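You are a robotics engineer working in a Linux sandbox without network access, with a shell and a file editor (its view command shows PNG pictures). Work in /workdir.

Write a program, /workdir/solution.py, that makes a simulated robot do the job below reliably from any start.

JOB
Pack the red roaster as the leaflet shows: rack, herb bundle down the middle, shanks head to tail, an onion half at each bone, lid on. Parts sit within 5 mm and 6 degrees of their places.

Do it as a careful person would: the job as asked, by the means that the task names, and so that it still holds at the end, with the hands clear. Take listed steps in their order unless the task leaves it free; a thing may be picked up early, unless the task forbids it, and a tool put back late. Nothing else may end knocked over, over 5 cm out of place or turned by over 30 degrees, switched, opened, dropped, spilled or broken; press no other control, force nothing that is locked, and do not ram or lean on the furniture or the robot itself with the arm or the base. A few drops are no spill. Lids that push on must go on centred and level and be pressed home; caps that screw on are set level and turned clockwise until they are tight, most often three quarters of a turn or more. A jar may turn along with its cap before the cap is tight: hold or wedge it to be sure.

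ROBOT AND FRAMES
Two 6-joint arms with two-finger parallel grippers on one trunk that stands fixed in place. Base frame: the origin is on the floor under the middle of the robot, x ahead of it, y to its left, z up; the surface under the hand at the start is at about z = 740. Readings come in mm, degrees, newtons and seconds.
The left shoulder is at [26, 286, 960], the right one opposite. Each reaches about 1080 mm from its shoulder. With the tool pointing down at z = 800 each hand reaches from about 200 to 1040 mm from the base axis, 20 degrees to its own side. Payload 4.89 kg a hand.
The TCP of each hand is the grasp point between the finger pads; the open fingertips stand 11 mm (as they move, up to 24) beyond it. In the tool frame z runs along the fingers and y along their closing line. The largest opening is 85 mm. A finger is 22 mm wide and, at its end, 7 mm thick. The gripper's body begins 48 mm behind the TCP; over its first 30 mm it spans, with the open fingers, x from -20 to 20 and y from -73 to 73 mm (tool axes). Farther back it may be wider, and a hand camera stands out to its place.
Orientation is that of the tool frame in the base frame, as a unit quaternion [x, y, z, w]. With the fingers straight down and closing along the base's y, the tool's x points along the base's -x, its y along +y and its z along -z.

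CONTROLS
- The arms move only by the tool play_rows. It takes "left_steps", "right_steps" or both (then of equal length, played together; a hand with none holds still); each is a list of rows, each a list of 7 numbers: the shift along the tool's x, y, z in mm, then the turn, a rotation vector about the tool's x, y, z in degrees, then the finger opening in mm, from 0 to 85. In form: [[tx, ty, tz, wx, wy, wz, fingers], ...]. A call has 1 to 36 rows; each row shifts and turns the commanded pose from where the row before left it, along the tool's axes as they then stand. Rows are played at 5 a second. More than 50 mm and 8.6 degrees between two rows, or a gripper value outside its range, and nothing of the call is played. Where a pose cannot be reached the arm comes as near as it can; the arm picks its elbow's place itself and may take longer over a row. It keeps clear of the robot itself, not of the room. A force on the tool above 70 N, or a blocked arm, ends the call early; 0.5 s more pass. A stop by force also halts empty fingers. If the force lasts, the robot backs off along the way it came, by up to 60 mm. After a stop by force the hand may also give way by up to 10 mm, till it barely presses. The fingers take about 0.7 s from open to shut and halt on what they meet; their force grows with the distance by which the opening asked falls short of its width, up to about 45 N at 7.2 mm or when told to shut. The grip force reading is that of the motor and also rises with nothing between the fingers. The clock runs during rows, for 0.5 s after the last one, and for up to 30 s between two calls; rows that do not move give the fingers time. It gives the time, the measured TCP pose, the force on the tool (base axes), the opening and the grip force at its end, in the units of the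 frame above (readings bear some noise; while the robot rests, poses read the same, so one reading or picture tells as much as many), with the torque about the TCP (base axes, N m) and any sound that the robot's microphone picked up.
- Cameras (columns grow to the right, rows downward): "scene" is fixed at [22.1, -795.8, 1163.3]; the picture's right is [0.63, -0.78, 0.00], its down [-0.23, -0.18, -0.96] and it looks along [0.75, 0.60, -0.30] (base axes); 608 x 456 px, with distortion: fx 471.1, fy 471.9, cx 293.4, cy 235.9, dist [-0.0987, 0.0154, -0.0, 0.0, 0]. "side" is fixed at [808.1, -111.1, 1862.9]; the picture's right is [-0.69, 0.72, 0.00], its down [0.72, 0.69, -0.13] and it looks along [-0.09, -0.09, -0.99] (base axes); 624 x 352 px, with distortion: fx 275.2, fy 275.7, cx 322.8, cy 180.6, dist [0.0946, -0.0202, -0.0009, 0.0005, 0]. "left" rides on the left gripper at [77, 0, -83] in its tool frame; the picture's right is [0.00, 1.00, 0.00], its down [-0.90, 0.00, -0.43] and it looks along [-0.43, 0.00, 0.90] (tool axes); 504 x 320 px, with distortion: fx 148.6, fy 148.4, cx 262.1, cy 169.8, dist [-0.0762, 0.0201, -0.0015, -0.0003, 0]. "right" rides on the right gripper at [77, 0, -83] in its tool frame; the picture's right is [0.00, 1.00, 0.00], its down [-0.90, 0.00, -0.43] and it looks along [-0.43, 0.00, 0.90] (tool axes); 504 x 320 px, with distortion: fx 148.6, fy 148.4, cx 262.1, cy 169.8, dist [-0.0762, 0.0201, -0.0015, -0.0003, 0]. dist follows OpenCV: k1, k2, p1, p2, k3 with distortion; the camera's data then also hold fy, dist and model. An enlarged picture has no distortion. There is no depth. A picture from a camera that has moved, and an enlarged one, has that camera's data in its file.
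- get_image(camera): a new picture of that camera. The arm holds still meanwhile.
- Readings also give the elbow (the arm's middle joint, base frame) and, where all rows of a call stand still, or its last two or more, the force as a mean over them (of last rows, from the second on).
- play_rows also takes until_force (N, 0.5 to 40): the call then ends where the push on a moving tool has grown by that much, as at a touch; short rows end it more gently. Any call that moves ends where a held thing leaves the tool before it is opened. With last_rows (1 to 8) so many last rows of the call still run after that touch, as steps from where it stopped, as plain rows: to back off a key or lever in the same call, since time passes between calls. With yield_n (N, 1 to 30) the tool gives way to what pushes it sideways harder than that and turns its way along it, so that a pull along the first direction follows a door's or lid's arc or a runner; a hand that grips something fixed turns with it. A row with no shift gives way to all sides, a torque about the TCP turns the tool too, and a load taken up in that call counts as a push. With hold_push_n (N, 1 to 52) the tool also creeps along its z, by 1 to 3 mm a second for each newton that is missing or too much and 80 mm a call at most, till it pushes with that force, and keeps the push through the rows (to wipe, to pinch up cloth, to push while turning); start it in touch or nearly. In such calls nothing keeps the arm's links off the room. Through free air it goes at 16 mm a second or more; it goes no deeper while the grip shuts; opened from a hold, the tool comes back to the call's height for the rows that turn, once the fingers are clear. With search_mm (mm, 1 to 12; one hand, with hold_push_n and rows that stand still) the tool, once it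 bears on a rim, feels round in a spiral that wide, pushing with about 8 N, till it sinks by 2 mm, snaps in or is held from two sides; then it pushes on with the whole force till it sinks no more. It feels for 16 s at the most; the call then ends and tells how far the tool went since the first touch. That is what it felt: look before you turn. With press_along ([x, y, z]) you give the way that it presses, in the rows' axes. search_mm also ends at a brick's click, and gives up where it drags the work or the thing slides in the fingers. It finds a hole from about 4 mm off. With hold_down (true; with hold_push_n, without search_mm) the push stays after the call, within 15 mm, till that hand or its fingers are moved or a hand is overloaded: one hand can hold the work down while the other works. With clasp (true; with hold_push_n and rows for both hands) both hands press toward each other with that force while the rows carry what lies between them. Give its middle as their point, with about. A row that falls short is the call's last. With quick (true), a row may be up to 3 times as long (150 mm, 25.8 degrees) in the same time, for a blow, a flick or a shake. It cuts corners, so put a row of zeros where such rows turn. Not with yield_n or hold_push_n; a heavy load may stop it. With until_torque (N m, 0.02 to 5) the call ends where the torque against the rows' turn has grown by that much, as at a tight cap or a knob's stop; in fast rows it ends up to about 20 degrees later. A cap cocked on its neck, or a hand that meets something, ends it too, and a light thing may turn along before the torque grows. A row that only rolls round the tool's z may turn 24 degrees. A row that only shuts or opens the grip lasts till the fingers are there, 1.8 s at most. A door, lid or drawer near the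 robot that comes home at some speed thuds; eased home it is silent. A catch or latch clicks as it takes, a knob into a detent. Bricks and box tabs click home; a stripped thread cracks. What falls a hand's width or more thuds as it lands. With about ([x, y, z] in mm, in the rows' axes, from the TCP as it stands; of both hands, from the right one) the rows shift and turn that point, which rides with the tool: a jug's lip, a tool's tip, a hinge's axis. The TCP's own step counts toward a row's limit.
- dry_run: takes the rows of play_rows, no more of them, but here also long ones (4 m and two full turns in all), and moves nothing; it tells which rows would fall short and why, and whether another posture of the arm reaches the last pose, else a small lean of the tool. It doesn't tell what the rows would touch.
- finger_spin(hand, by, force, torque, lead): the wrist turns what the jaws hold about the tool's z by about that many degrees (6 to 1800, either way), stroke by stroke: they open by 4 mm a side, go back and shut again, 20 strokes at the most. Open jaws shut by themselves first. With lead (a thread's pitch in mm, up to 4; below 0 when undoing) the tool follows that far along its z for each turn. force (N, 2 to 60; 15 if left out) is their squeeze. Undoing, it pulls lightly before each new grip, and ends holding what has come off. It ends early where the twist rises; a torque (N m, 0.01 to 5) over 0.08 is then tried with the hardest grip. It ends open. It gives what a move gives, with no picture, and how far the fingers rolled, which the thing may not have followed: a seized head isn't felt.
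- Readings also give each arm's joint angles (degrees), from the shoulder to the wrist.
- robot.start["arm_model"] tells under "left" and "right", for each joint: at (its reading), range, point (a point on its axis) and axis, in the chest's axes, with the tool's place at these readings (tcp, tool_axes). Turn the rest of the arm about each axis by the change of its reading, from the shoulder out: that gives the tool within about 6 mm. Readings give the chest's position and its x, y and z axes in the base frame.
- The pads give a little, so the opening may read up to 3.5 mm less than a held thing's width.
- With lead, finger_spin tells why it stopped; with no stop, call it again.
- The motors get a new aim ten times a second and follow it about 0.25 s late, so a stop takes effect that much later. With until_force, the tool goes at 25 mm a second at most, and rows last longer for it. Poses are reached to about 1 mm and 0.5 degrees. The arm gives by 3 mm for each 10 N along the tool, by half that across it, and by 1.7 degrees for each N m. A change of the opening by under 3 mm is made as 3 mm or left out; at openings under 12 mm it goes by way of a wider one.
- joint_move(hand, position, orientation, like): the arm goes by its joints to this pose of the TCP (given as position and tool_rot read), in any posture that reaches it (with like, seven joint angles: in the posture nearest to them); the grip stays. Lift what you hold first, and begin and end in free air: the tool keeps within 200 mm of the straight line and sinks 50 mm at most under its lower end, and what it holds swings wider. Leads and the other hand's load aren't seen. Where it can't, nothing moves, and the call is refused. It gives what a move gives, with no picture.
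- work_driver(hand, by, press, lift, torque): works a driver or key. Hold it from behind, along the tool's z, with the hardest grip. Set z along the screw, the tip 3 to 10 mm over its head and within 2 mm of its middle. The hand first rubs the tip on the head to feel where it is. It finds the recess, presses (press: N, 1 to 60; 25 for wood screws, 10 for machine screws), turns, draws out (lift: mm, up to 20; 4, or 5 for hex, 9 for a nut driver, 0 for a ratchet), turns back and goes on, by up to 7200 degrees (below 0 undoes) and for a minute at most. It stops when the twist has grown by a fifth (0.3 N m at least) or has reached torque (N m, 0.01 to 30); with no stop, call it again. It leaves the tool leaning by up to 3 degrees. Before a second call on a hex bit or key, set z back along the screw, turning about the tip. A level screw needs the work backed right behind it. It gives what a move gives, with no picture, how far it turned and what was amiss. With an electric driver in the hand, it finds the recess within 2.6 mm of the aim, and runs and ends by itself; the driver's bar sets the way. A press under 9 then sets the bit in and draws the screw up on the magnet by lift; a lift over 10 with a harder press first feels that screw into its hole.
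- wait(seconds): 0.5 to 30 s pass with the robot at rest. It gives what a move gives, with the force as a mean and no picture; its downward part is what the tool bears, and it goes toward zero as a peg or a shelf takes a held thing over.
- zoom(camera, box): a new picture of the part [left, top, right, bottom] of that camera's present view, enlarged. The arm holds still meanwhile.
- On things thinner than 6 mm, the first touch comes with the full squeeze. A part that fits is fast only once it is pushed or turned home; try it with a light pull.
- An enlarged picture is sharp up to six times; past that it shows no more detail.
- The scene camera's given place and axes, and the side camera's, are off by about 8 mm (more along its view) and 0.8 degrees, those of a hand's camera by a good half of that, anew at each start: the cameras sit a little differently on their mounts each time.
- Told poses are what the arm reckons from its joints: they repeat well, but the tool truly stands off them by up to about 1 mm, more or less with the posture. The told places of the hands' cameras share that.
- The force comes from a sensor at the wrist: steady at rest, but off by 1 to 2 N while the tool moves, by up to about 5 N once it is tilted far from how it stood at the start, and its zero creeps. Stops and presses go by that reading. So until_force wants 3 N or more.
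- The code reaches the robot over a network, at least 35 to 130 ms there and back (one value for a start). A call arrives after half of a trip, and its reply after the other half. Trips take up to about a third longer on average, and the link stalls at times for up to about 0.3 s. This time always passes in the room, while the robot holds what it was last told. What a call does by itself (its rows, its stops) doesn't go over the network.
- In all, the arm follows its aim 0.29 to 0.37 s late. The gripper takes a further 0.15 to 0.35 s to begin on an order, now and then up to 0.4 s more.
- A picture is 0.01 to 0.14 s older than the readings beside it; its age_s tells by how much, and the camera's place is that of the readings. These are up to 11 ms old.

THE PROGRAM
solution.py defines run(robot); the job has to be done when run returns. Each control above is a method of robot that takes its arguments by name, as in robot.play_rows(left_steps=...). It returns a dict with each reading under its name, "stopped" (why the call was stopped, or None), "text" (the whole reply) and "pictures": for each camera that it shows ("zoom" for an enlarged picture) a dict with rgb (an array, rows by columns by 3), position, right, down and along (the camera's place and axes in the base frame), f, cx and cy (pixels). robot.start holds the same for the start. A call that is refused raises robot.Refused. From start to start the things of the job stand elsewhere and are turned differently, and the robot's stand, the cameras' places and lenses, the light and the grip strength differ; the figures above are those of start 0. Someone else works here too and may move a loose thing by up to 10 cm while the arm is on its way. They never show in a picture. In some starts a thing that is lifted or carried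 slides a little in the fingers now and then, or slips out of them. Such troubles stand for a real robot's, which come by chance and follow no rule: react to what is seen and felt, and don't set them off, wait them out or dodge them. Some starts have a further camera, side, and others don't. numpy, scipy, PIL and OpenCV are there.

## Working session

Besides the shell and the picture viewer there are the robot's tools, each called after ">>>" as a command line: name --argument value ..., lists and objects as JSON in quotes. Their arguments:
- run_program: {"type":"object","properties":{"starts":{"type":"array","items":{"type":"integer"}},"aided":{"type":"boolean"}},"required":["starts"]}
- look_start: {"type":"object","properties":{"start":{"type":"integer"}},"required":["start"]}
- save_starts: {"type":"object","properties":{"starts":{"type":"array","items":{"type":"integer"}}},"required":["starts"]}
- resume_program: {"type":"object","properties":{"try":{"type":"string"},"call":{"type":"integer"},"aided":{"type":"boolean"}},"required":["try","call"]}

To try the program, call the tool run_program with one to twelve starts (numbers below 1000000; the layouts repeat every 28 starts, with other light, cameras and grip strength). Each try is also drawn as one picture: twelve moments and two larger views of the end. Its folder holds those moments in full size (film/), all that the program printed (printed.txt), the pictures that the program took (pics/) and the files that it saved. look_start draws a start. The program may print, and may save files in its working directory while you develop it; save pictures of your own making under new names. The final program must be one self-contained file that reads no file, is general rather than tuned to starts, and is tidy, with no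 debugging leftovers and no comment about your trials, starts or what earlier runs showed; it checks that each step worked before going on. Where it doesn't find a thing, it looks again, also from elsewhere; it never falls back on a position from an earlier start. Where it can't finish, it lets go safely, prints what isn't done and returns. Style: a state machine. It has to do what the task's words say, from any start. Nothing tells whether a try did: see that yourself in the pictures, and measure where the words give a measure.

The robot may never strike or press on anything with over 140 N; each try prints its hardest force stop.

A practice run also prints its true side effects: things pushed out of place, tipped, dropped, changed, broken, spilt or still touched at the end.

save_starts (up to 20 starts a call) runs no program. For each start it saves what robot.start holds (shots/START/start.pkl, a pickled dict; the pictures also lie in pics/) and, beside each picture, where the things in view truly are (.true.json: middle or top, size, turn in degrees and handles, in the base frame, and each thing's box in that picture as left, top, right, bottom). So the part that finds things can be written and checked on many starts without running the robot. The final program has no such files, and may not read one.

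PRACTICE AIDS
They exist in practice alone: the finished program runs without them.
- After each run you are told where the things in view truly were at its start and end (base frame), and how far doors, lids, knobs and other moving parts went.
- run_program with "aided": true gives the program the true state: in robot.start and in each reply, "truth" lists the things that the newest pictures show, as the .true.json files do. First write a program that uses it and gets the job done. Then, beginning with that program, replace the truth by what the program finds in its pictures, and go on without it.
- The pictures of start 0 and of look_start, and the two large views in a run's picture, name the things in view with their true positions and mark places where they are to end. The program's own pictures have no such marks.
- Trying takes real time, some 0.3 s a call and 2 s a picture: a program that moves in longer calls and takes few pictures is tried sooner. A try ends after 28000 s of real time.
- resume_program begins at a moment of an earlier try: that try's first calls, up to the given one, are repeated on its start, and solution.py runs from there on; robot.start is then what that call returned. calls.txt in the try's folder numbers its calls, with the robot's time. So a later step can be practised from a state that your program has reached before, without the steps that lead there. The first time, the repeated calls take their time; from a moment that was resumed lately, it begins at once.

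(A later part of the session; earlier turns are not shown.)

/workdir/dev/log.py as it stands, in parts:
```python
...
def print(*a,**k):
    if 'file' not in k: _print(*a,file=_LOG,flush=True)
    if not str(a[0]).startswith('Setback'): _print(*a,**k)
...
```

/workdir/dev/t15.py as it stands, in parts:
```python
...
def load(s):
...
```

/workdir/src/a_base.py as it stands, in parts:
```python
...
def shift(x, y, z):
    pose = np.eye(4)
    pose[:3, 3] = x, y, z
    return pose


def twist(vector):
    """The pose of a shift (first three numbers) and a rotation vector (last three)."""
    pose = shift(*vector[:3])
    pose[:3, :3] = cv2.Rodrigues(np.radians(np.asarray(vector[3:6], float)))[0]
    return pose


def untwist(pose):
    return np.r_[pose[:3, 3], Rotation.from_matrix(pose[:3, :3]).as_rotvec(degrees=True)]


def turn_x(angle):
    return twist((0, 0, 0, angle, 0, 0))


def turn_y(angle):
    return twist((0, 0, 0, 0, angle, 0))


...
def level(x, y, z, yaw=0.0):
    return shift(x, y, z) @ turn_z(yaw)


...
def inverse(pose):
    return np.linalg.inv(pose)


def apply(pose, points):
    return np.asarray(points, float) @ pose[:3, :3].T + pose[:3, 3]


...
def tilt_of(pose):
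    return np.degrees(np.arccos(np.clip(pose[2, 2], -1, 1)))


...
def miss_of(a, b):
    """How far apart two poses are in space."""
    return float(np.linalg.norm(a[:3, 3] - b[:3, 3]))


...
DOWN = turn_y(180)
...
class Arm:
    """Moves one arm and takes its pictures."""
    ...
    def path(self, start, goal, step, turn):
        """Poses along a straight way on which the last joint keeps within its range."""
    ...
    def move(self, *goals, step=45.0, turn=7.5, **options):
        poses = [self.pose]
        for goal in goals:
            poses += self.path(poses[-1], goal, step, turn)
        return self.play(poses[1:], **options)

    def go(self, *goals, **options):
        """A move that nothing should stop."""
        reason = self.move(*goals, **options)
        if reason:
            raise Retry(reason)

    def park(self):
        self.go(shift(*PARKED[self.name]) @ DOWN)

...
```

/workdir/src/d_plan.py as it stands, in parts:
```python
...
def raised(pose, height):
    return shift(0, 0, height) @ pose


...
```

```bash
cd /workdir; cat src/b_vision.py; cat dev/log.py dev/drop.py dev/sum.py
```

```text
# ---------------------------------------------------------------------------------------------
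# Fitting a pose to what is seen

LOOSE = (40, 40, 40, 40, 40, 40)        # how far a fit may leave its first guess, in the part's axes
FLAT = (40, 40, 0.05, 0.02, 0.02, 40)


def sight_planes(view, pixels, normals):
    """The planes through the camera and these short lines in its picture: normals and offsets."""
    along = np.c_[-normals[:, 1], normals[:, 0]]
    planes = unit(np.cross(view.rays(pixels), view.rays(pixels + along)))
    return planes, planes @ view.eye


def crossing(views, points):
    """Where two cameras' lines of sight through these points meet, and by how much they miss."""
    first, second = (unit(point - view.eye) for view, point in zip(views, points))
    far = np.linalg.lstsq(np.c_[first, -second], views[1].eye - views[0].eye, rcond=None)[0]
    ends = views[0].eye + far[0] * first, views[1].eye + far[1] * second
    return (ends[0] + ends[1]) / 2, np.linalg.norm(ends[0] - ends[1])


def settle(pose, points, planes, offsets, guess, leeway, scale):
    """The pose that lays the part's points into their planes. Also gives each point's miss."""
    stiff = 1 / np.square(leeway)
    for _ in range(4):
        miss = (apply(pose, points) * planes).sum(1) - offsets
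        local = planes @ pose[:3, :3]
        slope = np.c_[local, np.radians(np.cross(points, local))]
        weight = 0.25 / (1 + (miss / scale) ** 2) ** 2
        step = np.linalg.solve((slope.T * weight) @ slope + np.diag(stiff),
                               -(slope.T * weight) @ miss - stiff * untwist(inverse(guess) @ pose))
        pose = pose @ twist(step)
    return pose, (apply(pose, points) * planes).sum(1) - offsets


def find_edges(shape, view, points, normals, span):
    """Where the picture turns from strong colour to pale, within span mm along each normal."""
    pixels = view.project(points)
    offsets = np.linspace(-span - 3, span + 3, 61)
    pace = offsets[1] - offsets[0]
    per_mm = normals / view.mm_per_pixel(points)[:, None]
    probes = pixels[:, None] + per_mm[:, None] * offsets[:, None]
    profile = shape.pallor(sample(view.colour, probes))
    blur = max(0.8, span / 6, np.median(view.mm_per_pixel(points))) / pace
    rise = gaussian_filter1d(profile, blur, order=1, mode="nearest") * blur * 2.5
    contrast = rise / (gaussian_filter1d(profile, blur, mode="nearest") + 10)
    hidden = gaussian_filter1d(1.0 - view.sees(probes), blur, mode="nearest") > 0.05
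    peak = (rise >= np.roll(rise, 1, 1)) & (rise > np.roll(rise, -1, 1))
    usable = peak & ~hidden & (np.abs(offsets) <= span)
    best = np.argmax(usable * contrast * np.exp(-0.5 * (offsets / span) ** 2), 1).clip(1, 59)
    row = np.arange(len(points))
    before, top, after = (rise[row, best + k] for k in (-1, 0, 1))
    fine = (0.5 * (before - after) / np.minimum(before - 2 * top + after, -1e-6)).clip(-1, 1)
    found = usable[row, best] & (contrast[row, best] > 0.22)
    return pixels + per_mm * (offsets[best] + fine * pace)[:, None], found, ~hidden[:, 30]


def fit_outline(shape, views, guess, leeway, spans):
    """Fit a shape's outline to pictures. Gives the pose and the share of the outline that fits."""
    pose, share = guess, 0.0
    for span in spans:
        points, planes, offsets, in_sight = [], [], [], 0
        for view in views:
            outline, normals = shape.outline(view, pose)
            if len(outline) < 5:
                continue
            pixels, found, visible = find_edges(shape, view, apply(pose, outline), normals, span)
            plane, offset = sight_planes(view, pixels[found], normals[found])
            points.append(outline[found])
            planes.append(plane)
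            offsets.append(offset)
            in_sight += (visible | found).sum()
        if sum(map(len, points)) < 15:
            return pose, 0.0
        pose, miss = settle(pose, np.concatenate(points), np.concatenate(planes),
                            np.concatenate(offsets), guess, leeway, max(1.2, span / 2))
        share = (np.abs(miss) < shape.slack).sum() / max(in_sight, 40)
    return pose, share


def rectify(view, frame, half, pace):
    """The picture as it lies on a frame's x-y plane, and which of its pixels were in sight."""
    x, y = (np.arange(-size, size + pace / 2, pace) for size in half)
    points = apply(frame, np.stack([*np.meshgrid(x, y), np.zeros((len(y), len(x)))], -1))
    pixels = view.project(points).astype(np.float32)
    fine = pace / max(view.mm_per_pixel(frame[:3, 3]), 0.05)
    colour = cv2.GaussianBlur(view.colour, (0, 0), fine / 2) if fine > 2 else view.colour
    image = cv2.remap(colour, pixels, None, cv2.INTER_LINEAR, borderMode=cv2.BORDER_REPLICATE)
    return image, cv2.remap(view.free, pixels, None, cv2.INTER_NEAREST) > 0, points


def hues(colour):
    """How much more red, and more blue, than green there is, as logarithms."""
    logs = np.log(colour + 6.0)
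    return logs[..., 0] - logs[..., 1], logs[..., 2] - logs[..., 1]


def ramp(value, low, high):
    return np.clip((value - low) / (high - low), 0, 1)


# ---------------------------------------------------------------------------------------------
# The rack, known by its holes. Its frame lies in the top of its plate, x along its length.

HOLE_PITCH = (17.74, 17.64)
HOLES = np.array([(i, j) for i in range(-5, 6) for j in range(-3, 4)
                  if abs(i) + abs(j) <= 6 and (j or abs(i) < 4)])
PLATE = 9.2                 # top of the plate over the rack's feet


def hole_spots(view, frame, half):
    """The middles of dark dots that are a hole's size on this plane."""
    pace = 0.6
    image, in_sight, points = rectify(view, frame, half, pace)
    shade = np.log(image.mean(2) + 8)
    ring = cv2.circle(np.zeros((21, 21), np.uint8), (10, 10), 10, 1, 1)
    depth = cv2.erode(cv2.GaussianBlur(shade, (0, 0), 1.2), ring) - cv2.GaussianBlur(shade, (0, 0), 2)
    clear = cv2.erode(in_sight.astype(np.uint8), ring, borderValue=0) > 0
    peaks = (depth == cv2.dilate(depth, np.ones((15, 15)))) & (depth > 0.1) & clear
    grid = np.stack(np.mgrid[-8:9, -8:9][::-1], -1)
    spots = []
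    for row, column in zip(*np.nonzero(peaks)):
        patch = shade[row - 8:row + 9, column - 8:column + 9]
        dark = np.clip((shade[row, column] - patch) / depth[row, column] + 0.75, 0, 0.4)
        dark *= np.linalg.norm(grid, axis=-1) < 8.5
        middle = (dark[..., None] * grid).sum((0, 1)) / dark.sum() * pace
        spots.append(points[row, column] + frame[:3, :2] @ middle)
    return np.reshape(spots, (-1, 3))


def largest_lattice(spots):
    """The largest square grid among plane points: its cells and the points that fill them."""
    best = np.zeros((0, 2), int), np.zeros(0, int)
    if len(spots) < 12:
        return best
    tree = cKDTree(spots)
    for seed in range(len(spots)):
        step = spots[tree.query(spots[seed], 2)[1][1]] - spots[seed]
        miss, near = tree.query(spots[seed] + [-step[1], step[0]])
        if seed in best[1] or miss > 3 or not 13 < np.linalg.norm(step) < 24:
            continue
        mapping = np.r_[np.c_[step, spots[near] - spots[seed], spots[seed]], [[0, 0, 1]]]
        for size in (1, 2, 3, 5, 7, 10):
            cells = np.array(list(itertools.product(range(-size, size + 1), repeat=2)))
            miss, index = tree.query(cv2.perspectiveTransform(cells[None] * 1.0, mapping)[0])
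            cells, index = cells[miss < 3], index[miss < 3]
            mapping = cv2.findHomography(cells * 1.0, spots[index])[0] if len(cells) > 5 else None
            if mapping is None:
                break
        if mapping is not None and len(cells) == len(set(index)) > len(best[0]):
            best = cells, index
    return best


def hole_points(cells):
    return np.c_[cells * HOLE_PITCH, np.zeros(len(cells))]


def flat_fit(points, spots):
    """The level pose that lays these points of the rack on these spots."""
    axes = np.linalg.lstsq(np.c_[points[:, :2], np.ones(len(points))], spots, rcond=None)[0]
    return level(*axes[2], np.degrees(np.arctan2(axes[0, 1], axes[0, 0])))


def fit_holes(sightings, guess, leeway=LOOSE):
    """The rack's pose from sightings (view, holes, their pixels), and which holes fit it."""
    planes, offsets = zip(*(sight_planes(view, pixels, np.tile(normal, (len(pixels), 1)))
                            for normal in np.eye(2) for view, _, pixels in sightings))
    points = np.concatenate([holes for _, holes, _ in sightings] * 2)
    pose = guess
    for scale in (30, 3, 0.7):
        pose, miss = settle(pose, points, np.concatenate(planes), np.concatenate(offsets),
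                            guess, leeway, scale)
    return pose, np.hypot(*miss.reshape(2, -1)) < 1.5


def find_holes(view, frame, half):
    """Search a plane for the rack. Gives its pose, the holes seen and their pixels, or None."""
    spots = hole_spots(view, frame, half)
    cells, index = largest_lattice(apply(inverse(frame), spots)[:, :2])
    if len(cells) < 24:
        return None
    known = set(map(tuple, HOLES))
    layouts = [turned - np.round(turned.mean(0)).astype(int) + offset
               for turned in (cells, cells[:, ::-1] * [1, -1])
               for offset in itertools.product(range(-3, 4), repeat=2)]
    hits = [np.array([tuple(cell) in known for cell in layout]) for layout in layouts]
    best = np.argmax([hit.sum() - 0.01 * np.abs(layout.mean(0)).sum()
                      for hit, layout in zip(hits, layouts)])
    points, spots = hole_points(layouts[best][hits[best]]), spots[index[hits[best]]]
    guess = frame @ flat_fit(points, apply(inverse(frame), spots))
    pose, good = fit_holes([(view, points, view.project(spots))], guess)
    points, pixels = points[good], view.project(spots[good])
    if abs(yaw_of(pose)) > 90:
        pose, points = pose @ turn_z(180), -points
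    return (pose, points, pixels) if len(points) >= 24 and pose[2, 3] > TABLE - 25 else None


def calibrate(sightings):
    """The camera's true place on its mount, from pictures of the rack lying flat on the table.

    Gives the correction, the rack's pose and the largest mean miss of any picture, in mm.
    """
    def rack_at(q):
        return level(q[0], q[1], TABLE + PLATE + q[2], q[3])

    def misses(q):
        for view, points, pixels in sightings:
            world = apply(rack_at(q), points)
            yield (view.project(world, view.told @ twist(q[4:])) - pixels) * view.mm_per_pixel(
                world)[:, None]

    def residuals(q):
        doubts = np.r_[q[2] / 0.3, q[4:7] / 6.0, q[7:] / 0.7]
        return np.r_[np.concatenate(list(misses(q))).ravel(), doubts]

    view, points, pixels = sightings[0]
    flat = flat_fit(points, view.on_plane(pixels, TABLE + PLATE))
    first = np.r_[flat[:2, 3], 0, yaw_of(flat), np.zeros(6)]
    q = least_squares(residuals, first, loss="soft_l1", f_scale=1.0).x
    return twist(q[4:]), rack_at(q), max(np.linalg.norm(miss, axis=1).mean() for miss in misses(q))


# ---- development logging
import pickle, time as _time, os as _os
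from PIL import Image as _Image
np.set_printoptions(linewidth=200,suppress=True,precision=1)
_LOG=open('log.txt','w')
def log(*a): print(*a,file=_LOG,flush=True)
_print=print
def print(*a,**k):
    if 'file' not in k: _print(*a,file=_LOG,flush=True)
    if not str(a[0]).startswith('Setback'): _print(*a,**k)
_K={'red roaster':ROASTER,'red roaster lid':LID,'seared lamb shank':SHANK,'red onion half':ONION,'herb bundle':HERB,'roasting rack':RACK}
_S=dict(truth=[],n=0,clock=0,pics=[],calls=0,state='')
def _tpose(t):
    c=list(t['centre']);n=t['name']
    if 'roaster' in n: c[2]=t['foot_top_z'][0]
    if 'rack' in n: c[2]=t['foot_top_z'][0]+PLATE
    return level(*c,t['yaw']+(0 if 'shank' in n else 90))
def _d(p): return '(%.1f,%.1f,%.1f y%.1f p%.1f r%.1f)'%(*p[:3,3],yaw_of(p),pitch_of(p),roll_of(p))
def _vs(shape,p):
    T=[t for t in _S['truth'] if _K.get(t['name']) is shape]
    if not T: return ''
    t=min(T,key=lambda t:gap(_tpose(t),p));q=_tpose(t)
    return ' ERR(%.1f,%.1f,%.1f y%.1f t%d)'%(*(p-q)[:3,3],wrap(yaw_of(p)-yaw_of(q),shape.period) if shape is not ONION else 0,t['tilt'])
class _Robot:
    def __init__(s,r): s.r=r;s.start=r.start;s.Refused=r.Refused
    def zoom(s,**k):
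        r=s.r.zoom(**k);_S['truth']=r.get('truth',_S['truth']);_S['last']=r['pictures']['zoom'];_S['calls']+=1;return r
    def play_rows(s,**k):
        r=s.r.play_rows(**k);_S['truth']=r.get('truth',_S['truth']);_S['clock']=r['clock'];_S['calls']+=1
        a='left' if 'left_steps' in k else 'right';rows=np.array(k[a+'_steps'])
        if 'until_force' in k or 'hold_push_n' in k or r['stopped'] or not rows[:,:6].any():
            log('    #%d'%_S['calls'],a[0],len(rows),'rows ask %.1f'%rows[-1,6],'->',r[a+'_position'],'F',r[a+'_ft_force'],'w',r[a+'_width'],'f',r[a+'_finger_force'],(r['stopped'] or '')[:90])
        if r['stopped'] and 'left the tool' in r['stopped'] and _S.get('lift'): log('    SLIP after %.1fs moved'%(r['clock']-_S['lift'][0]),np.subtract(r[a+'_position'],_S['lift'][1]),_S['state'])
        snd=[l for l in r['text'].split('\n') if 'sound' in l or 'heard' in l]
        if snd: log('    SOUND',snd)
        return r
    def __getattr__(s,n): return getattr(s.r,n)
_pic=Arm.picture
def _picture(s,points):
    v=_pic(s,points);v.index=len(_S['pics'])
    _S['pics'].append(dict(label=_S['state'],arm=s.name,camera=s.camera,opening=s.opening,picture=_S['last'],truth=_S['truth'],mount=s.mount,things=[(t.shape.name,t.pose,t.is_level) for t in _S['job'].things]))
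    return v
Arm.picture=_picture
def _wrap_state(name):
    f=getattr(Job,name)
    def g(s,*a):
        _S['state']=name;log('%s t=%.0f call %d pic %d'%(name.upper(),_S['clock'],_S['calls'],len(_S['pics'])),s.thing.shape.name if s.thing else '',s.arm.name)
        if name=='carry': _S['lift']=(_S['clock'],s.arm.pose[:3,3])
        r=f(s,*a)
        if name=='calibrate':
            for arm in s.calibrated: log('   mount',arm.name,np.round(untwist(arm.mount),2).tolist())
        if name=='take_stock':
            for t in s.things: log('   stock',t.shape.name,_d(t.pose))
        if name=='inspect':
            log('   roaster',_d(s.roaster.pose),_vs(ROASTER,s.roaster.pose),'filled',list(s.filled))
            T=[t for t in _S['truth'] if t['name']=='red roaster']
            for t in s.contents():
                o='   in: %s %s'%(t.shape.name,_d(inverse(s.roaster.pose)@t.pose))
                U=[u for u in _S['truth'] if _K.get(u['name']) is t.shape]
                if T and U: u=min(U,key=lambda u:gap(_tpose(u),t.pose));o+=' TRUE %s t%d'%(_d(inverse(_tpose(T[0]))@_tpose(u)),u['tilt'])
                log(o)
        if name=='make_plan' and s.plan:
            p=s.plan;h=p.grip.hold.tool@DOWN;oth=s.others(s.thing)
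            log('   plan hold',_d(h),'w%.1f'%p.grip.hold.width,'goal',_d(p.goal),'margins',p.pick_margin,p.put_margin,'room %.1f/%.1f'%tuple(hand_room(q@p.grip.hold.tool,p.grip.hold.width+4,0,oth)[0] for q in(p.start,p.goal)))
        if name in('set_down',): log('   let go at',_d(s.thing.pose),_vs(s.thing.shape,s.thing.pose))
        return r
    g.__name__=name;setattr(Job,name,g)
for _n in 'find_rack calibrate take_stock search inspect choose nudge measure make_plan grasp carry set_down put_back recover finish'.split(): _wrap_state(_n)
_refit=Job.refit
def _refit2(s,thing,views):
    ok=_refit(s,thing,views);log('   refit',thing.shape.name,ok,'level' if thing.is_level else 'NOTLEVEL',_d(thing.pose),_vs(thing.shape,thing.pose),'share',_S.get('shares'));return ok
Job.refit=_refit2
_fl=Shape.flattened
def _fl2(s,views,pose,share,supports):
    _S['quiet']=True;r=_fl(s,views,pose,share,supports)
    _S['shares']='%.2f free %s'%(share,_d(pose))+('' if r is None else ' flat %.2f'%s.fit(views,r,FLAT,(2.5,))[1]);_S['quiet']=False;return r
Shape.flattened=_fl2
def _wrap_fit(c):
    f=c.fit
    def g(s,views,guess,*a,**k):
        r=f(s,views,guess,*a,**k)
        if len(views)==1 and _S['state'] in('grasp','carry'): log('   fit1',s.name,'pic',views[0].index,'share %.2f'%r[1],'delta',untwist(inverse(guess)@r[0]),_vs(s,r[0]),'guess',_vs(s,guess))
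        return r
    c.fit=g
_wrap_fit(Shape);_wrap_fit(Rack)
_cal=calibrate
def calibrate(sightings):
    r=_cal(sightings);log('   calib',len(sightings),'miss %.2f'%r[2],_d(r[1]),_vs(RACK,r[1]));return r
_scan=Job.scan
def _scan2(s,point,half,*a):
    n=len(s.things);t0=_time.time();_scan(s,point,half,*a);log('   scan',np.round(point),half,s.arm.name,'%.0fs'%(_time.time()-t0),[t.shape.name+_vs(t.shape,t.pose) for t in s.things[n:]])
Job.scan=_scan2
_fd=Job.feel_down
def _fd2(s,tool):
    h=_fd(s,tool);log('   rests %.1f over; off'%h,untwist(inverse(tool)@s.arm.pose),_vs(s.thing.shape,s.arm.pose@s.in_hand));return h
Job.feel_down=_fd2
def run(robot):
    j=_S['job']=Job(_Robot(robot));t0=_time.time()
    try: j.run()
    finally:
        log('END t=%.0f real %.0f setbacks %d transfers %d pics %d'%(_S['clock'],_time.time()-t0,j.setbacks,j.transfers,len(_S['pics'])))
        pickle.dump(_S['pics'],open('data.pkl','wb'))
_rec=Job.recover
def _rec2(s):
    if s.mishaps>11: raise GiveUp('dev: stuck')
    return _rec(s)
_rec2.__name__='recover';Job.recover=_rec2
MOST_TRANSFERS=60
_draw=Job.draw
def _draw2(s,tool,way): log('   draw',_d(tool@DOWN),way);_draw(s,tool,way)
Job.draw=_draw2

# ---- saboteur: lets go of what is carried to the roaster
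_DROP=dict(left=None,count={},rng=None)
_P={'rack':0.5,'herb bundle':0.5,'shank':0.75,'onion half':0.6,'lid':0.5}
_MAX={'rack':1,'herb bundle':1,'shank':2,'onion half':2,'lid':1}
_play=_Robot.play_rows
def _play2(s,**k):
    j=_S['job'];a='left' if 'left_steps' in k else 'right';rows=k[a+'_steps']
    if _S['state'] in('carry','set_down') and j.in_hand is not None and _DROP['left'] is not None and np.any(np.array(rows)[:,:6]):
        pose=j.arm.pose
        for i,r in enumerate(rows):
            pose=pose@twist(r[:6]);p=pose@j.in_hand
            if gap(p,j.plan.goal)<_DROP['left'][0] and pose[2,3]<_DROP['left'][1]:
                _DROP['left']=None;w=min(85,j.arm.opening+14)
                log('    SLIP forced at',(p-j.plan.goal)[:3,3])
                _play(s,**{a+'_steps':rows[:i+1]});_play(s,**{a+'_steps':[[0]*6+[w]]*4});r=dict(_play(s,**{a+'_steps':[[0]*6+[rows[0][6]]]*3}))
                r['stopped']='the held thing left the tool';return r
    return _play(s,**k)
_Robot.play_rows=_play2
_carry=Job.carry
def _carry2(s):
    if _DROP['rng'] is None: _DROP['rng']=np.random.default_rng(int(abs(s.right.mount[0,3])*1000))
    g=_DROP['rng'];n=s.thing.shape.name;_DROP['left']=None
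    skip=n=='shank' and len(s.filled)==2 and g.random()<0.6
    if s.in_roaster(s.plan.goal) and not s.in_roaster(s.plan.start) and not skip and g.random()<_P[n] and _DROP['count'].get(n,0)<_MAX[n]:
        _DROP['count'][n]=_DROP['count'].get(n,0)+1
        _DROP['left']=(g.uniform(20,110),2000) if g.random()<0.5 else (10,g.uniform(850,915) if n!='lid' else 2000)
    return _carry(s)
Job.carry=_carry2
import sys,re
# one line per transfer
for d in sys.argv[1:]:
    print('==',d);o=''
    err=lambda l:(re.findall(r'ERR\(([^)]*)\)',l) or [''])[0]
    st=''
    for l in open(d+'/log.txt'):
        l=l.rstrip();w=l.split()
        if not w: continue
        if w[0].isupper() and w[0]!='SOUND' and not l.startswith(' '): st=w[0]
        if l.startswith('MEASURE'):
            if o: print(o)
            o='c%s p%s %s'%(w[3],w[5],w[6])
        elif l.startswith('GRASP'): o+=' '+w[-1][0].upper()
        elif w[0]=='refit' and st=='MEASURE': o+=' m[%s%s %s]'%('' if 'True' in l else 'LOST ','~' if 'NOTL' in l else '',err(l))
        elif w[0]=='refit' and ('NOTL' in l or 'False' in l): o+=' !%s%s[%s]'%(w[1],'~' if 'True' in l else 'LOST',err(l))
        elif w[0]=='plan': o+=' x%s room %s'%(w[2].split(',')[0][1:],w[-1])
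        elif w[0][0]=='#' and st=='GRASP': fo=re.search(r' f ([\d.]+)',l).group(1)
        elif l.startswith('CARRY'): o+=' f'+fo
        elif w[0]=='fit1' and w[1]!='roaster': o+=' %s%s'%(st[0].lower(),l.split('share ')[1][:4])
        elif w[0]=='rests': o+=' h'+w[1]
        elif w[0]=='in:': last=l;ins.append(l)
        elif w[0]=='roaster': ins=[];filled=l.count("'")//2;o+=' =%d'%filled
        elif l.startswith('END'):
            print(o);o='';print(l)
        elif w[0] in('SOUND','SLIP') or not l.startswith(' ') and not w[0].isupper(): o+=' <'+re.sub(r'stopped in row \d+ \(\w+ hand\): |; the commanded.*|Setback: ','',l.strip())[:90]+'>'
        elif w[0]=='scan' and o: o+=' scan(%s)'%l.split('[',2)[2][:90]
    if o: print(o)
```

```bash
cd /workdir; ls runs/025_*; grep -n "" runs/025_start88/log.txt | sed -n '1,400p' | cut -c1-220 | grep -n -i -E "plan hold|rests|Setback|SLIP" | head -60
```

```text
runs/025_start10:
calls.txt
data.pkl
film
film.png
log.txt
pics
printed.txt
solution.py

runs/025_start105:
calls.txt
data.pkl
film
film.png
log.txt
pics
printed.txt
solution.py

runs/025_start109:
calls.txt
data.pkl
film
film.png
log.txt
pics
printed.txt
solution.py

runs/025_start76:
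calls.txt
data.pkl
film
film.png
log.txt
pics
printed.txt
solution.py

runs/025_start88:
calls.txt
data.pkl
film
film.png
log.txt
pics
printed.txt
solution.py

runs/025_start98:
calls.txt
data.pkl
film
film.png
log.txt
pics
printed.txt
solution.py
24:24:   plan hold (-79.0,-0.0,56.0 y90.0 p-0.0 r0.0) w26.0 goal (882.6,-261.6,753.2 y-0.3 p0.0 r0.0) margins 8 8 room 12.0/3.2
35:35:   rests 0.6 over; off [ 0.4  0.4 -0.6  0.1 -0.   0.1]  ERR(0.3,0.9,0.7 y-0.4 t0)
46:46:   plan hold (-33.7,0.0,20.2 y0.0 p-30.0 r0.0) w19.5 goal (813.0,-65.5,748.8 y0.0 p-0.0 r0.0) margins 8 8 room 12.0/12.0
57:57:   rests 1.9 over; off [-1.4 -0.6 -1.3  0.2  0.3 -0.2]  ERR(-1.8,-5.2,-2.5 y-7.0 t8)
64:64:   plan hold (-0.0,0.0,19.3 y0.0 p-0.0 r0.0) w19.5 goal (882.6,-261.8,762.2 y-0.3 p-0.0 r0.0) margins 8 8 room 12.0/12.0
76:76:    SLIP forced at [-0.  -0.  99.6]
80:80:Setback: the held thing left the tool
100:100:   plan hold (-0.0,0.0,19.3 y0.0 p-0.0 r0.0) w19.5 goal (882.5,-261.8,762.2 y-0.4 p-0.0 r0.0) margins 8 8 room 8.6/12.0
114:114:   rests -0.2 over; off [0.  0.3 0.2 0.2 0.6 0.1]  ERR(0.3,0.4,-0.0 y0.5 t118)
126:126:   plan hold (7.0,-2.3,15.7 y-0.0 p-0.0 r12.5) w43.7 goal (854.7,-220.5,779.2 y-0.3 p-0.0 r0.0) margins 8 2 room 12.0/1.3
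139:139:   rests -0.5 over; off [-0.2 -0.7  0.4 -0.2  0.  -0.2]  ERR(-0.1,-1.0,-0.3 y-0.1 t0)
153:153:   plan hold (7.0,-2.3,15.7 y180.0 p-0.0 r-12.5) w43.7 goal (910.3,-302.6,779.2 y179.7 p0.0 r-0.0) margins 8 2 room 12.0/1.4
164:164:    SLIP forced at [ 0.   0.  58.3]
167:167:Setback: the held thing left the tool
194:194:   plan hold (-24.0,16.3,2.4 y180.0 p0.0 r70.1) w53.6 goal (813.0,-65.5,768.0 y-150.0 p-0.0 r46.6) margins 6 8 room 2.2/12.0
205:205:   rests 0.9 over; off [ 0.3  0.1 -1.   0.   0.   0.1]  ERR(-1.1,0.1,-0.1 y-1.0 t41)
225:225:Setback: no grip on the shank
246:246:   plan hold (-14.0,-6.3,12.0 y-0.0 p-0.0 r25.0) w53.2 goal (953.0,-65.5,766.0 y-30.0 p-0.0 r0.0) margins 3 8 room 3.2/12.0
259:259:   rests 0.1 over; off [ 0.9 -0.1 -0.1  0.3 -0.1 -0.3]  ERR(0.2,-0.2,0.1 y0.2 t1)
270:270:   plan hold (-0.0,0.0,19.3 y0.0 p-0.0 r0.0) w19.5 goal (882.5,-261.9,762.2 y-0.3 p-0.0 r-0.0) margins 8 8 room 12.0/12.0
284:284:   rests -0.0 over; off [ 0.5 -0.4  0.   0.   0.1 -0.1]  ERR(-0.0,-0.3,0.2 y0.8 t118)
296:296:   plan hold (-14.0,11.5,4.4 y180.0 p-0.0 r52.0) w53.4 goal (813.0,-65.5,768.8 y-150.0 p-0.0 r26.5) margins 8 8 room 12.0/12.0
307:307:   rests 2.5 over; off [ 0.1  1.1 -2.3  0.1 -0.4 -0.4]  ERR(1.0,1.4,3.2 y0.2 t14)
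314:314:   plan hold (4.0,-2.1,15.4 y180.0 p-0.0 r-12.5) w46.1 goal (910.1,-302.9,779.2 y179.7 p0.0 r-0.0) margins 8 2 room 12.0/0.7
328:328:   rests -0.3 over; off [-0.3  0.8  0.2 -0.1 -0.2 -0.2]  ERR(0.4,1.8,-0.1 y-0.1 t0)
342:342:   plan hold (5.4,-2.1,15.6 y-1.1 p-4.9 r12.5) w44.1 goal (854.7,-220.1,779.2 y-0.3 p-0.0 r0.0) margins 8 2 room 12.0/1.3
349:349:    SLIP forced at [ 29.7  50.9 113.4]
352:352:Setback: the held thing left the tool
376:376:   plan hold (-30.9,-9.2,7.2 y-17.7 p-17.9 r46.1) w53.5 goal (813.0,-65.5,770.0 y0.0 p-0.0 r-27.9) margins 3 8 room 4.1/12.0
388:388:   rests -2.0 over; off [ 0.4 -0.7  1.9 -0.2 -0.3  0.1]  ERR(4.7,-1.7,0.2 y-5.1 t82)
395:395:   plan hold (-27.4,-12.0,5.7 y-9.8 p-7.0 r54.7) w53.7 goal (813.0,-65.5,770.0 y0.0 p-0.0 r-27.6) margins 8 8 room 12.0/12.0
```

```bash
cd /workdir; python3 - <<'E'
import pickle,glob
s=pickle.load(open(glob.glob('shots/*/start.pkl')[0],'rb'))
import numpy as np
np.set_printoptions(linewidth=200,suppress=True,precision=3)
print(s.keys())
import pprint;pprint.pprint(s['arm_model']['right'])
print(s['right_joint angles'],s['right_elbow'],s['right_position'],s['chest position'])
pprint.pprint(s['arm_model']['left'])
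E
```

```text
dict_keys(['stopped', 'text', 'clock', 'left_position', 'left_tool_rot', 'left_ft_force', 'left_torque', 'left_width', 'left_finger_force', 'left_joint angles', 'left_elbow', 'right_position', 'right_tool_rot', 'right_ft_force', 'right_torque', 'right_width', 'right_finger_force', 'right_joint angles', 'right_elbow', 'chest position', 'chest axes', 'pictures', 'arm_model'])
{'at': [12.52, 5.0, 0.0, 101.64, 106.63, 90.02, 12.48],
 'axis': [[0.0, 0.0, 1.0],
          [-0.2167, 0.9762, 0.0],
          [0.0, 0.0, 0.0],
          [-0.2167, 0.9762, 0.0],
          [0.2167, -0.9762, 0.0],
          [-0.9762, -0.2167, 0.0001],
          [0.0, -0.0003, -1.0]],
 'point': [[60.0, -420.0, 0.0],
           [30.1, -285.3, 0.0],
           [30.1, -285.3, 0.0],
           [94.6, -405.1, 423.4],
           [461.3, -323.8, 311.2],
           [433.8, -199.8, 311.2],
           [531.4, -178.1, 211.2]],
 'range': [[-170.0, 170.0],
           [-95.0, 112.0],
           [0.0, 0.0],
           [2.0, 164.0],
           [-66.0, 273.0],
           [-170.0, 170.0],
           [-175.0, 175.0]],
 'slides': [False, False, False, False, False, False, False],
 'tcp': [531.4, -178.2, 69.1],
 'tool_axes': [[-1.0, -0.0005, 0.0],
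               [-0.0005, 1.0, -0.0003],
               [0.0, -0.0003, -1.0]]}
[12.5, 5.0, 0.0, 101.6, 106.6, 90.0, 12.5] [94.9, -405.0, 1383.0] [531.5, -178.2, 1029.1] [-0.1, 0.2, 960.0]
{'at': [6.7, -2.92, 0.0, 96.89, 94.04, 89.96, 6.76],
 'axis': [[0.0, 0.0, -1.0],
          [0.1167, 0.9932, 0.0],
          [0.0, 0.0, 0.0],
          [0.1167, 0.9932, 0.0],
          [-0.1167, -0.9932, 0.0],
          [0.9932, -0.1167, 0.0011],
          [-0.0011, 0.0008, 1.0]],
 'point': [[60.0, 420.0, 0.0],
           [43.9, 282.9, 0.0],
           [43.9, 282.9, 0.0],
           [37.7, 415.6, 424.4],
           [426.1, 369.9, 397.3],
           [411.3, 243.8, 397.3],
           [510.7, 232.1, 297.4]],
 'range': [[-170.0, 170.0],
           [-95.0, 112.0],
           [0.0, 0.0],
           [2.0, 164.0],
           [-66.0, 273.0],
           [-170.0, 170.0],
           [-175.0, 175.0]],
 'slides': [False, False, False, False, False, False, False],
 'tcp': [510.9, 232.0, 155.3],
 'tool_axes': [[-1.0, -0.0011, -0.0011],
               [-0.0011, 1.0, -0.0008],
               [0.0011, -0.0008, -1.0]]}
```

```bash
cd /workdir; L=runs/025_start88/log.txt; n=$(grep -n "rests 12[0-9]" $L | head -1 | cut -d: -f1); sed -n "$((n-30)),$((n+30))p" $L | cut -c1-260; echo; head -5 runs/025_start88/calls.txt | cut -c1-300
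```

```text
    #605 r 24 rows ask 61.5 -> [843.1, 95.1, 786.2] F [-0.7, -0.3, 0.7] w 61.2 f 0.0 
    #606 r 3 rows ask 39.0 -> [843.0, 95.2, 786.3] F [-0.2, -0.5, 0.8] w 45.2 f 35.7 
CARRY t=1367 call 606 pic 175 onion half right
   fit1 onion half pic 175 share 0.80 delta [-2.8 -0.2  5.4 -0.  -1.6 -0.1]  ERR(4.4,2.5,2.2 y0.0 t119) guess  ERR(-0.9,-0.4,1.6 y0.0 t119)
SET_DOWN t=1374 call 609 pic 176 onion half right
    #611 r 22 rows ask 39.0 -> [795.3, -76.3, 777.6] F [1.7, 0.1, 2.7] w 45.2 f 35.4 
    #612 r 24 rows ask 39.0 -> [795.0, -75.0, 772.4] F [1.7, 0.4, 3.7] w 45.2 f 35.7 stopped in row 11 (right hand): the force on the tool changed by as much as was asked; the
   rests 1.4 over; off [-1.2  0.6 -0.8  0.1 -0.1 -0.1]  ERR(4.0,2.2,1.7 y0.0 t121)
    #613 r 3 rows ask 62.2 -> [795.1, -75.0, 772.4] F [1.7, 0.0, 2.7] w 62.8 f 0.0 
   let go at (813.0,-64.8,761.7 y-149.7 p68.1 r-179.7)  ERR(5.0,2.2,1.7 y0.0 t120)
CHOOSE t=1390 call 615 pic 176 onion half right
MEASURE t=1390 call 615 pic 176 onion half right
   refit onion half True NOTLEVEL (807.9,-66.3,760.0 y-121.6 p56.3 r-154.3)  ERR(-0.1,0.7,0.0 y0.0 t120) share 1.00 free (807.9,-66.3,760.0 y-121.6 p56.3 r-154.3)
MAKE_PLAN t=1394 call 619 pic 178 onion half right
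   plan hold (12.4,0.0,-11.1 y180.0 p64.0 r180.0) w45.5 goal (883.0,-65.5,764.8 y120.0 p-48.0 r0.0) margins 8 8 room 12.0/12.0
GRASP t=1394 call 619 pic 178 onion half right
    #621 r 19 rows ask 61.5 -> [807.7, -63.9, 836.0] F [-0.5, 0.2, 0.0] w 62.8 f 0.0 
   fit1 onion half pic 178 share 1.00 delta [ 1.4 -0.1 -0.5  0.1  0.  -1.1]  ERR(0.1,0.9,1.5 y0.0 t120) guess  ERR(-0.1,0.7,0.0 y0.0 t120)
    #623 r 24 rows ask 61.5 -> [804.6, -66.8, 776.1] F [-0.7, -0.4, 0.4] w 62.8 f 0.0 
    #624 r 3 rows ask 39.0 -> [804.6, -66.8, 775.9] F [-0.3, -0.2, 0.1] w 45.2 f 31.9 
CARRY t=1416 call 624 pic 179 onion half right
   fit1 onion half pic 179 share 1.00 delta [ 0.6 -0.6 -0.7  0.  -0.7 -0. ]  ERR(-0.6,1.6,-0.3 y0.0 t48) guess  ERR(-0.6,0.5,-0.3 y0.0 t48)
SET_DOWN t=1430 call 628 pic 180 onion half right
    #630 r 36 rows ask 39.0 -> [875.1, -50.8, 894.1] F [-2.6, -1.2, 2.7] w 45.2 f 31.8 
    #631 r 5 rows ask 39.0 -> [875.0, -50.8, 894.1] F [-2.5, -1.3, 2.6] w 45.2 f 32.0 
    #632 r 36 rows ask 39.0 -> [875.0, -50.8, 894.1] F [-2.6, -1.5, 2.8] w 45.2 f 31.4 
    #633 r 36 rows ask 39.0 -> [875.0, -50.8, 894.1] F [-2.9, -0.9, 2.3] w 45.2 f 31.9 
    #634 r 36 rows ask 39.0 -> [875.0, -50.8, 894.1] F [-2.8, -1.2, 2.8] w 45.2 f 32.5 
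    #635 r 36 rows ask 39.0 -> [875.0, -50.8, 894.1] F [-2.4, -1.0, 2.5] w 45.2 f 32.5 
    #636 r 31 rows ask 39.0 -> [875.0, -50.8, 894.1] F [-2.7, -1.4, 2.4] w 45.2 f 31.8 
   rests 127.4 over; off [117.8  -0.4 -48.4  -0.1  -0.3   1.2]  ERR(-0.1,0.2,0.1 y0.0 t48)
    #637 r 3 rows ask 62.2 -> [905.7, -93.6, 828.9] F [212.5, -36.1, -58.7] w 5.2 f 0.2 stopped in row 3 (right hand): the force on the tool passed its limit at 320 N (the readin
    SOUND ['heard: thud']
    #638 r 6 rows ask 62.2 -> [967.0, -111.9, 882.4] F [80.7, 24.6, 28.0] w 58.8 f 0.1 stopped in row 2 (right hand): the arm was blocked (forearm on something outside); the com
Setback: stopped in row 2 (right hand): the arm was blocked (forearm on something outside); the commanded pose is now the measured one
RECOVER t=1486 call 638 pic 180 onion half right
    #639 r 3 rows ask 62.2 -> [962.4, -127.2, 866.9] F [138.4, -7.9, 81.4] w 50.4 f 0.0 stopped in row 1 (right hand): the force on the tool passed its limit at 156 N (the readin
TAKE_STOCK t=1486 call 639 pic 180 onion half right
   stock onion half (913.1,150.5,765.1 y0.0 p-1.6 r-0.3)
   stock roaster (882.7,-261.8,740.0 y-0.4 p-0.0 r0.0)
   stock lid (885.3,-477.7,739.8 y4.9 p0.3 r0.9)
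   stock rack (882.4,-263.7,753.2 y-0.6 p-0.0 r0.0)
   stock herb bundle (882.0,-261.9,762.2 y-1.1 p0.0 r-0.0)
   stock shank (855.4,-220.2,779.2 y1.5 p0.0 r0.0)
   stock shank (907.8,-304.0,779.2 y179.9 p-0.0 r0.0)
   stock onion half (882.9,-64.8,892.1 y120.7 p-48.3 r-1.6)
INSPECT t=1486 call 639 pic 180 onion half right
    #640 r 19 rows ask 62.2 -> [979.8, -174.0, 888.6] F [41.9, -53.1, 10.1] w 47.6 f 0.0 stopped in row 1 (right hand): the force on the tool passed its limit at 298 N (the readin
Setback: stopped in row 1 (right hand): the force on the tool passed its limit at 298 N (the readings are from after the stop); the commanded pose is now the measured one
RECOVER t=1487 call 640 pic 180 onion half right
    #641 r 3 rows ask 62.2 -> [1009.4, -296.0, 884.1] F [32.8, -32.9, 2.7] w 58.4 f 0.1 stopped in row 2 (right hand): the arm was blocked (forearm on something outside); the com
TAKE_STOCK t=1490 call 641 pic 180 onion half right
   stock onion half (913.1,150.5,765.1 y0.0 p-1.6 r-0.3)
   stock roaster (882.7,-261.8,740.0 y-0.4 p-0.0 r0.0)
   stock lid (885.3,-477.7,739.8 y4.9 p0.3 r0.9)
   stock rack (882.4,-263.7,753.2 y-0.6 p-0.0 r0.0)
   stock herb bundle (882.0,-261.9,762.2 y-1.1 p0.0 r-0.0)
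   stock shank (855.4,-220.2,779.2 y1.5 p0.0 r0.0)
   stock shank (907.8,-304.0,779.2 y179.9 p-0.0 r0.0)
   stock onion half (882.9,-64.8,892.1 y120.7 p-48.3 r-1.6)
INSPECT t=1490 call 641 pic 180 onion half right

1 3.5 s play_rows
2 5.5 s play_rows
3 5.5 s zoom
4 6.9 s play_rows
5 7.0 s zoom
```

```bash
cd /workdir; cat dev/off.py dev/state.py; sed -n '620,640p' runs/025_start88/calls.txt; cat > dev/ik.py <<'E'
import sys;sys.path.insert(0,'dev')
from off import *
import pickle,glob
from scipy.optimize import least_squares
def fk(m,chest,q):
    T=np.eye(4);pts=[]
    for a,p,ax,qq in zip(m['at'],m['point'],m['axis'],q):
        pts.append(apply(T,p)+chest)
        T=T@shift(*p)@twist(np.r_[0,0,0,np.array(ax)*(qq-a)])@shift(*(-np.array(p)))
    tool=shift(*m['tcp']);tool[:3,:3]=np.array(m['tool_axes']).T
    return shift(*chest)@T@tool,np.array(pts)
def ik(m,chest,pose,q0):
    r=least_squares(lambda q:untwist(inverse(pose)@fk(m,chest,q)[0])*[1,1,1,3,3,3],q0)
    return r.x,np.abs(r.fun).max()
E
cat > dev/t36.py <<'E'
from ik import *
s=pickle.load(open(glob.glob('shots/*/start.pkl')[0],'rb'))
m=s['arm_model']['right'];chest=np.array(s['chest position'])
def ypr(x,y,z,yaw,p,r): return level(x,y,z,yaw)@turn_y(p)@turn_x(r)
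goal=ypr(883,-65.5,764.8,120,-48,0);h=ypr(12.4,0,-11.1,180,64,180)@DOWN
tool=goal@h
print(tool,tilt_of(tool@DOWN))
q=m['at']
for dz in (250,200,150,127,110,90,70,35,0):
    q,e=ik(m,chest,raised(tool,dz),q);print(dz,np.round(q,1),round(e,2),fk(m,chest,q)[1][3:].round().tolist())
E
cd dev; python3 t36.py || (cd ..; python3 dev/t36.py)
```

```text
import sys,glob,pickle,time,os
from PIL import Image
np_=__import__('numpy');np_.set_printoptions(linewidth=170,suppress=True,precision=2)
exec(open('/workdir/src/a_base.py').read())
for n in ('b_vision','c_shapes','d_plan'):
    if os.path.exists('/workdir/src/%s.py'%n): exec(compile(open('/workdir/src/%s.py'%n).read(),n,'exec'))
class FakeArm: pass
def mkview(d,mount=None):
    a=FakeArm();a.camera=d['camera'];a.opening=d['opening'];a.mount=np.eye(4) if mount is None else mount
    v=View(d['picture'],a);v.label=d['label'];v.arm=d['arm'];v.truth=d['truth'];return v
def tr(v,name): return [t for t in v.truth if t['name']==name]
SETS=sorted(glob.glob('/workdir/runs/01[34]_*/data.pkl'))
def views(f):
    m=pickle.load(open(f.replace('data.pkl','mount.pkl'),'rb'))
    return [mkview(d,m[d['arm']]) for d in pickle.load(open(f,'rb'))]
def grid(ims,cols,size=None,out='/workdir/pics/m.png'):
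    ims=[np.clip(i,0,255).astype(np.uint8) for i in ims];ims=[np.dstack([i]*3) if i.ndim==2 else i for i in ims]
    size=size or ims[0].shape[1::-1];ims=[cv2.resize(i,size,interpolation=cv2.INTER_AREA) for i in ims]
    while len(ims)%cols: ims.append(ims[0]*0)
    Image.fromarray(np.vstack([np.hstack(ims[i:i+cols]) for i in range(0,len(ims),cols)])).save(out)
# rebuild a job from a saved picture's list of things
exec(open('/workdir/dev/off.py').read())
exec(compile(open('/workdir/src/e_job.py').read(),'e_job','exec'))
NAMES={s.name:s for s in COUNTS}
class Rb: pass
def job_at(run,i):
    D=pickle.load(open('/workdir/runs/%s/data.pkl'%run,'rb'));rb=Rb();rb.start=pickle.load(open('/workdir/shots/0/start.pkl','rb'))
    j=Job(rb)
    for n,p,l in D[i]['things']:
        t=Thing(NAMES[n],p);t.is_level=l;j.things.append(t)
    j.homes[RACK]=[p for d in D if d["label"]=="take_stock" for n,p,l in d["things"] if n=="rack"][0];j.row=j.homes[RACK][:2,3]
    near=max(j.roaster.pose[0,3]-70,j.row[0]-105)
    j.spots=[((near+dx,j.row[1],TABLE),dx/60) for dx in (0,70,140)]
    return j,D
def d(p): return '(%.1f,%.1f,%.1f y%.1f p%.1f r%.1f)'%(*p[:3,3],yaw_of(p),pitch_of(p),roll_of(p))
def vw(D,i): return mkview(D[i],D[i]['mount'])
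620 1404.3 s play_rows
621 1408.8 s play_rows
622 1408.9 s zoom
623 1414.5 s play_rows
624 1416.4 s play_rows
625 1418.7 s play_rows
626 1426.7 s play_rows
627 1430.0 s play_rows
628 1430.2 s zoom
629 1431.5 s play_rows
630 1439.4 s play_rows
631 1441.2 s play_rows
632 1449.1 s play_rows
633 1457.0 s play_rows
634 1465.0 s play_rows
635 1472.9 s play_rows
636 1479.9 s play_rows
637 1482.4 s play_rows
638 1485.5 s play_rows
639 1486.4 s play_rows
640 1487.1 s play_rows
[[  0.19  -0.87   0.46 874.73]
 [ -0.32  -0.5   -0.8  -51.17]
 [  0.93   0.    -0.37 766.59]
 [  0.     0.     0.     1.  ]] 68.0
250 [ 30.2  69.6  -0.   20.5  89.7 158.  -89.6] 0.0 [[401.0, -214.0, 1108.0], [740.0, -17.0, 1108.0], [676.0, 93.0, 1108.0], [809.0, 63.0, 1070.0]]
200 [ 30.2  70.5  -0.   25.9  96.  158.  -89.6] 0.0 [[403.0, -212.0, 1102.0], [740.0, -17.0, 1058.0], [676.0, 93.0, 1058.0], [809.0, 63.0, 1020.0]]
150 [ 30.2  72.8  -0.   28.6 101.1 158.  -89.6] 0.0 [[407.0, -210.0, 1086.0], [740.0, -17.0, 1008.0], [676.0, 93.0, 1008.0], [809.0, 63.0, 970.0]]
127 [ 30.2  74.2  -0.   29.2 103.  158.  -89.6] 0.0 [[410.0, -208.0, 1076.0], [740.0, -17.0, 985.0], [676.0, 93.0, 985.0], [809.0, 63.0, 947.0]]
110 [ 30.2  75.3  -0.   29.4 104.4 158.  -89.6] 0.0 [[412.0, -207.0, 1068.0], [740.0, -17.0, 968.0], [676.0, 93.0, 968.0], [809.0, 63.0, 930.0]]
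90 [ 30.2  76.8  -0.   29.4 105.8 158.  -89.6] 0.0 [[414.0, -206.0, 1057.0], [740.0, -17.0, 948.0], [676.0, 93.0, 948.0], [809.0, 63.0, 910.0]]
70 [ 30.2  78.4  -0.   29.1 107.1 158.  -89.6] 0.0 [[416.0, -205.0, 1046.0], [740.0, -17.0, 928.0], [676.0, 93.0, 928.0], [809.0, 63.0, 890.0]]
35 [ 30.2  81.5  -0.   27.8 109.  158.  -89.6] 0.0 [[420.0, -203.0, 1023.0], [740.0, -17.0, 893.0], [676.0, 93.0, 893.0], [809.0, 63.0, 855.0]]
0 [ 30.2  85.1  -0.   25.6 110.3 158.  -89.6] 0.0 [[423.0, -201.0, 996.0], [740.0, -17.0, 858.0], [676.0, 93.0, 858.0], [809.0, 63.0, 820.0]]Traceback (most recent call last):
  File "/workdir/dev/t36.py", line 2, in <module>
    s=pickle.load(open(glob.glob('shots/*/start.pkl')[0],'rb'))
                       ~~~~~~~~~~~~~~~~~~~~~~~~~~~~~~^^^
IndexError: list index out of range
```

```bash
cd /workdir; cp solution.py dev/solution_025.py; cat src/a_base.py > solution.py; cat >> solution.py <<'E'
def run(robot):
    np.set_printoptions(linewidth=200,suppress=True,precision=1)
    L=open('log.txt','w')
    def log(*a): print(*a,file=L,flush=True)
    def ypr(x,y,z,yaw,p,r): return level(x,y,z,yaw)@turn_y(p)@turn_x(r)
    arm=Arm(robot,'right');left=Arm(robot,'left');left.park()
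    goal=ypr(883,-65.5,764.8,120,-48,0);h=ypr(12.4,0,-11.1,180,64,180)@DOWN
    tool=goal@h
    def dry(*goals,step=45):
        poses=[arm.pose]
        for g in goals: poses+=arm.path(poses[-1],g,step,7.5)
        rows=[[*map(float,untwist(inverse(a)@b)),50.0] for a,b in zip(poses,poses[1:])]
        r=robot.dry_run(right_steps=rows[:36]);log(len(rows),{k:v for k,v in r.items() if k!='pictures'});return r
    arm.go(level(800,-70,1000,0)@DOWN)
    dry(raised(tool,250))
    arm.go(raised(tool,250));log(arm.reading['text'])
    dry(raised(tool,100),step=15)
    dry(raised(tool,0),step=15)
    for dz in (200,170,140,120,100):
        arm.move(raised(tool,dz),step=15);log(dz,miss_of(arm.pose,raised(tool,dz)),arm.reading['text'])
E
```

```text
(no output)
```

>>> run_program --starts '[0]'

```text
start 0: the program crashed; ended at 6 s after 2 calls; force stops 0; side effects: none; picture: runs/026_start0/film.png
truly, at the start (base frame, mm): red roaster middle [752.0, -324.0, 784.0], turned -88.0 degrees; roasting rack middle [750.0, -125.0, 771.0], turned -95.0 degrees; seared lamb shank middle [724.0, 101.0, 778.0], turned -1.0 degrees; red onion half middle [834.0, 146.0, 763.0], turned 82.0 degrees; seared lamb shank middle [723.0, 23.0, 778.0], turned -1.0 degrees; red onion half middle [839.0, 13.0, 766.0], turned 86.0 degrees; herb bundle middle [970.0, 122.0, 761.0], turned 180.0 degrees; red roaster lid middle [753.0, -538.0, 770.0], turned -89.0 degrees; white prep board middle [815.0, 61.0, 746.0], turned -91.0 degrees
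truly, at the end (base frame, mm): red roaster middle [752.0, -324.0, 784.0], turned -88.0 degrees; roasting rack middle [750.0, -125.0, 771.0], turned -95.0 degrees; seared lamb shank middle [724.0, 101.0, 778.0], turned -1.0 degrees; red onion half middle [834.0, 146.0, 763.0], turned 82.0 degrees; seared lamb shank middle [723.0, 23.0, 778.0], turned -1.0 degrees; red onion half middle [839.0, 13.0, 766.0], turned 86.0 degrees; herb bundle middle [970.0, 122.0, 761.0], turned 180.0 degrees; red roaster lid middle [753.0, -538.0, 770.0], turned -89.0 degrees; white prep board middle [815.0, 61.0, 746.0], turned -91.0 degrees; leaflet middle [1069.0, -321.0, 873.0], turned -99.0 degrees
Traceback (most recent call last):
  File "solution.py", line 395, in run
    dry(raised(tool,250))
        ^^^^^^
NameError: name 'raised' is not defined
```

```bash
cd /workdir; sed -i 's/^def run(robot):/def raised(p,h): return shift(0,0,h)@p\ndef run(robot):/' solution.py
```

```text
(no output)
```

>>> run_program --starts '[0]' --aided true

```text
start 0: the program ran to its end; ended at 17 s after 11 calls; force stops 0; side effects: none; picture: runs/027_start0/film.png
truly, at the start (base frame, mm): red roaster middle [752.0, -324.0, 784.0], turned -88.0 degrees; roasting rack middle [750.0, -125.0, 771.0], turned -95.0 degrees; seared lamb shank middle [724.0, 101.0, 778.0], turned -1.0 degrees; red onion half middle [834.0, 146.0, 763.0], turned 82.0 degrees; seared lamb shank middle [723.0, 23.0, 778.0], turned -1.0 degrees; red onion half middle [839.0, 13.0, 766.0], turned 86.0 degrees; herb bundle middle [970.0, 122.0, 761.0], turned 180.0 degrees; red roaster lid middle [753.0, -538.0, 770.0], turned -89.0 degrees; white prep board middle [815.0, 61.0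, 746.0], turned -91.0 degrees
truly, at the end (base frame, mm): red roaster middle [752.0, -324.0, 784.0], turned -88.0 degrees; roasting rack middle [750.0, -125.0, 771.0], turned -95.0 degrees; seared lamb shank middle [724.0, 101.0, 778.0], turned -1.0 degrees; red onion half middle [834.0, 146.0, 763.0], turned 82.0 degrees; seared lamb shank middle [723.0, 23.0, 778.0], turned -1.0 degrees; red onion half middle [839.0, 13.0, 766.0], turned 86.0 degrees; herb bundle middle [970.0, 122.0, 761.0], turned 180.0 degrees; red roaster lid middle [753.0, -538.0, 770.0], turned -89.0 degrees; white prep board middle [815.0, 61.0, 746.0], turned -91.0 degrees; leaflet middle [1069.0, -321.0, 873.0], turned -99.0 degrees
```

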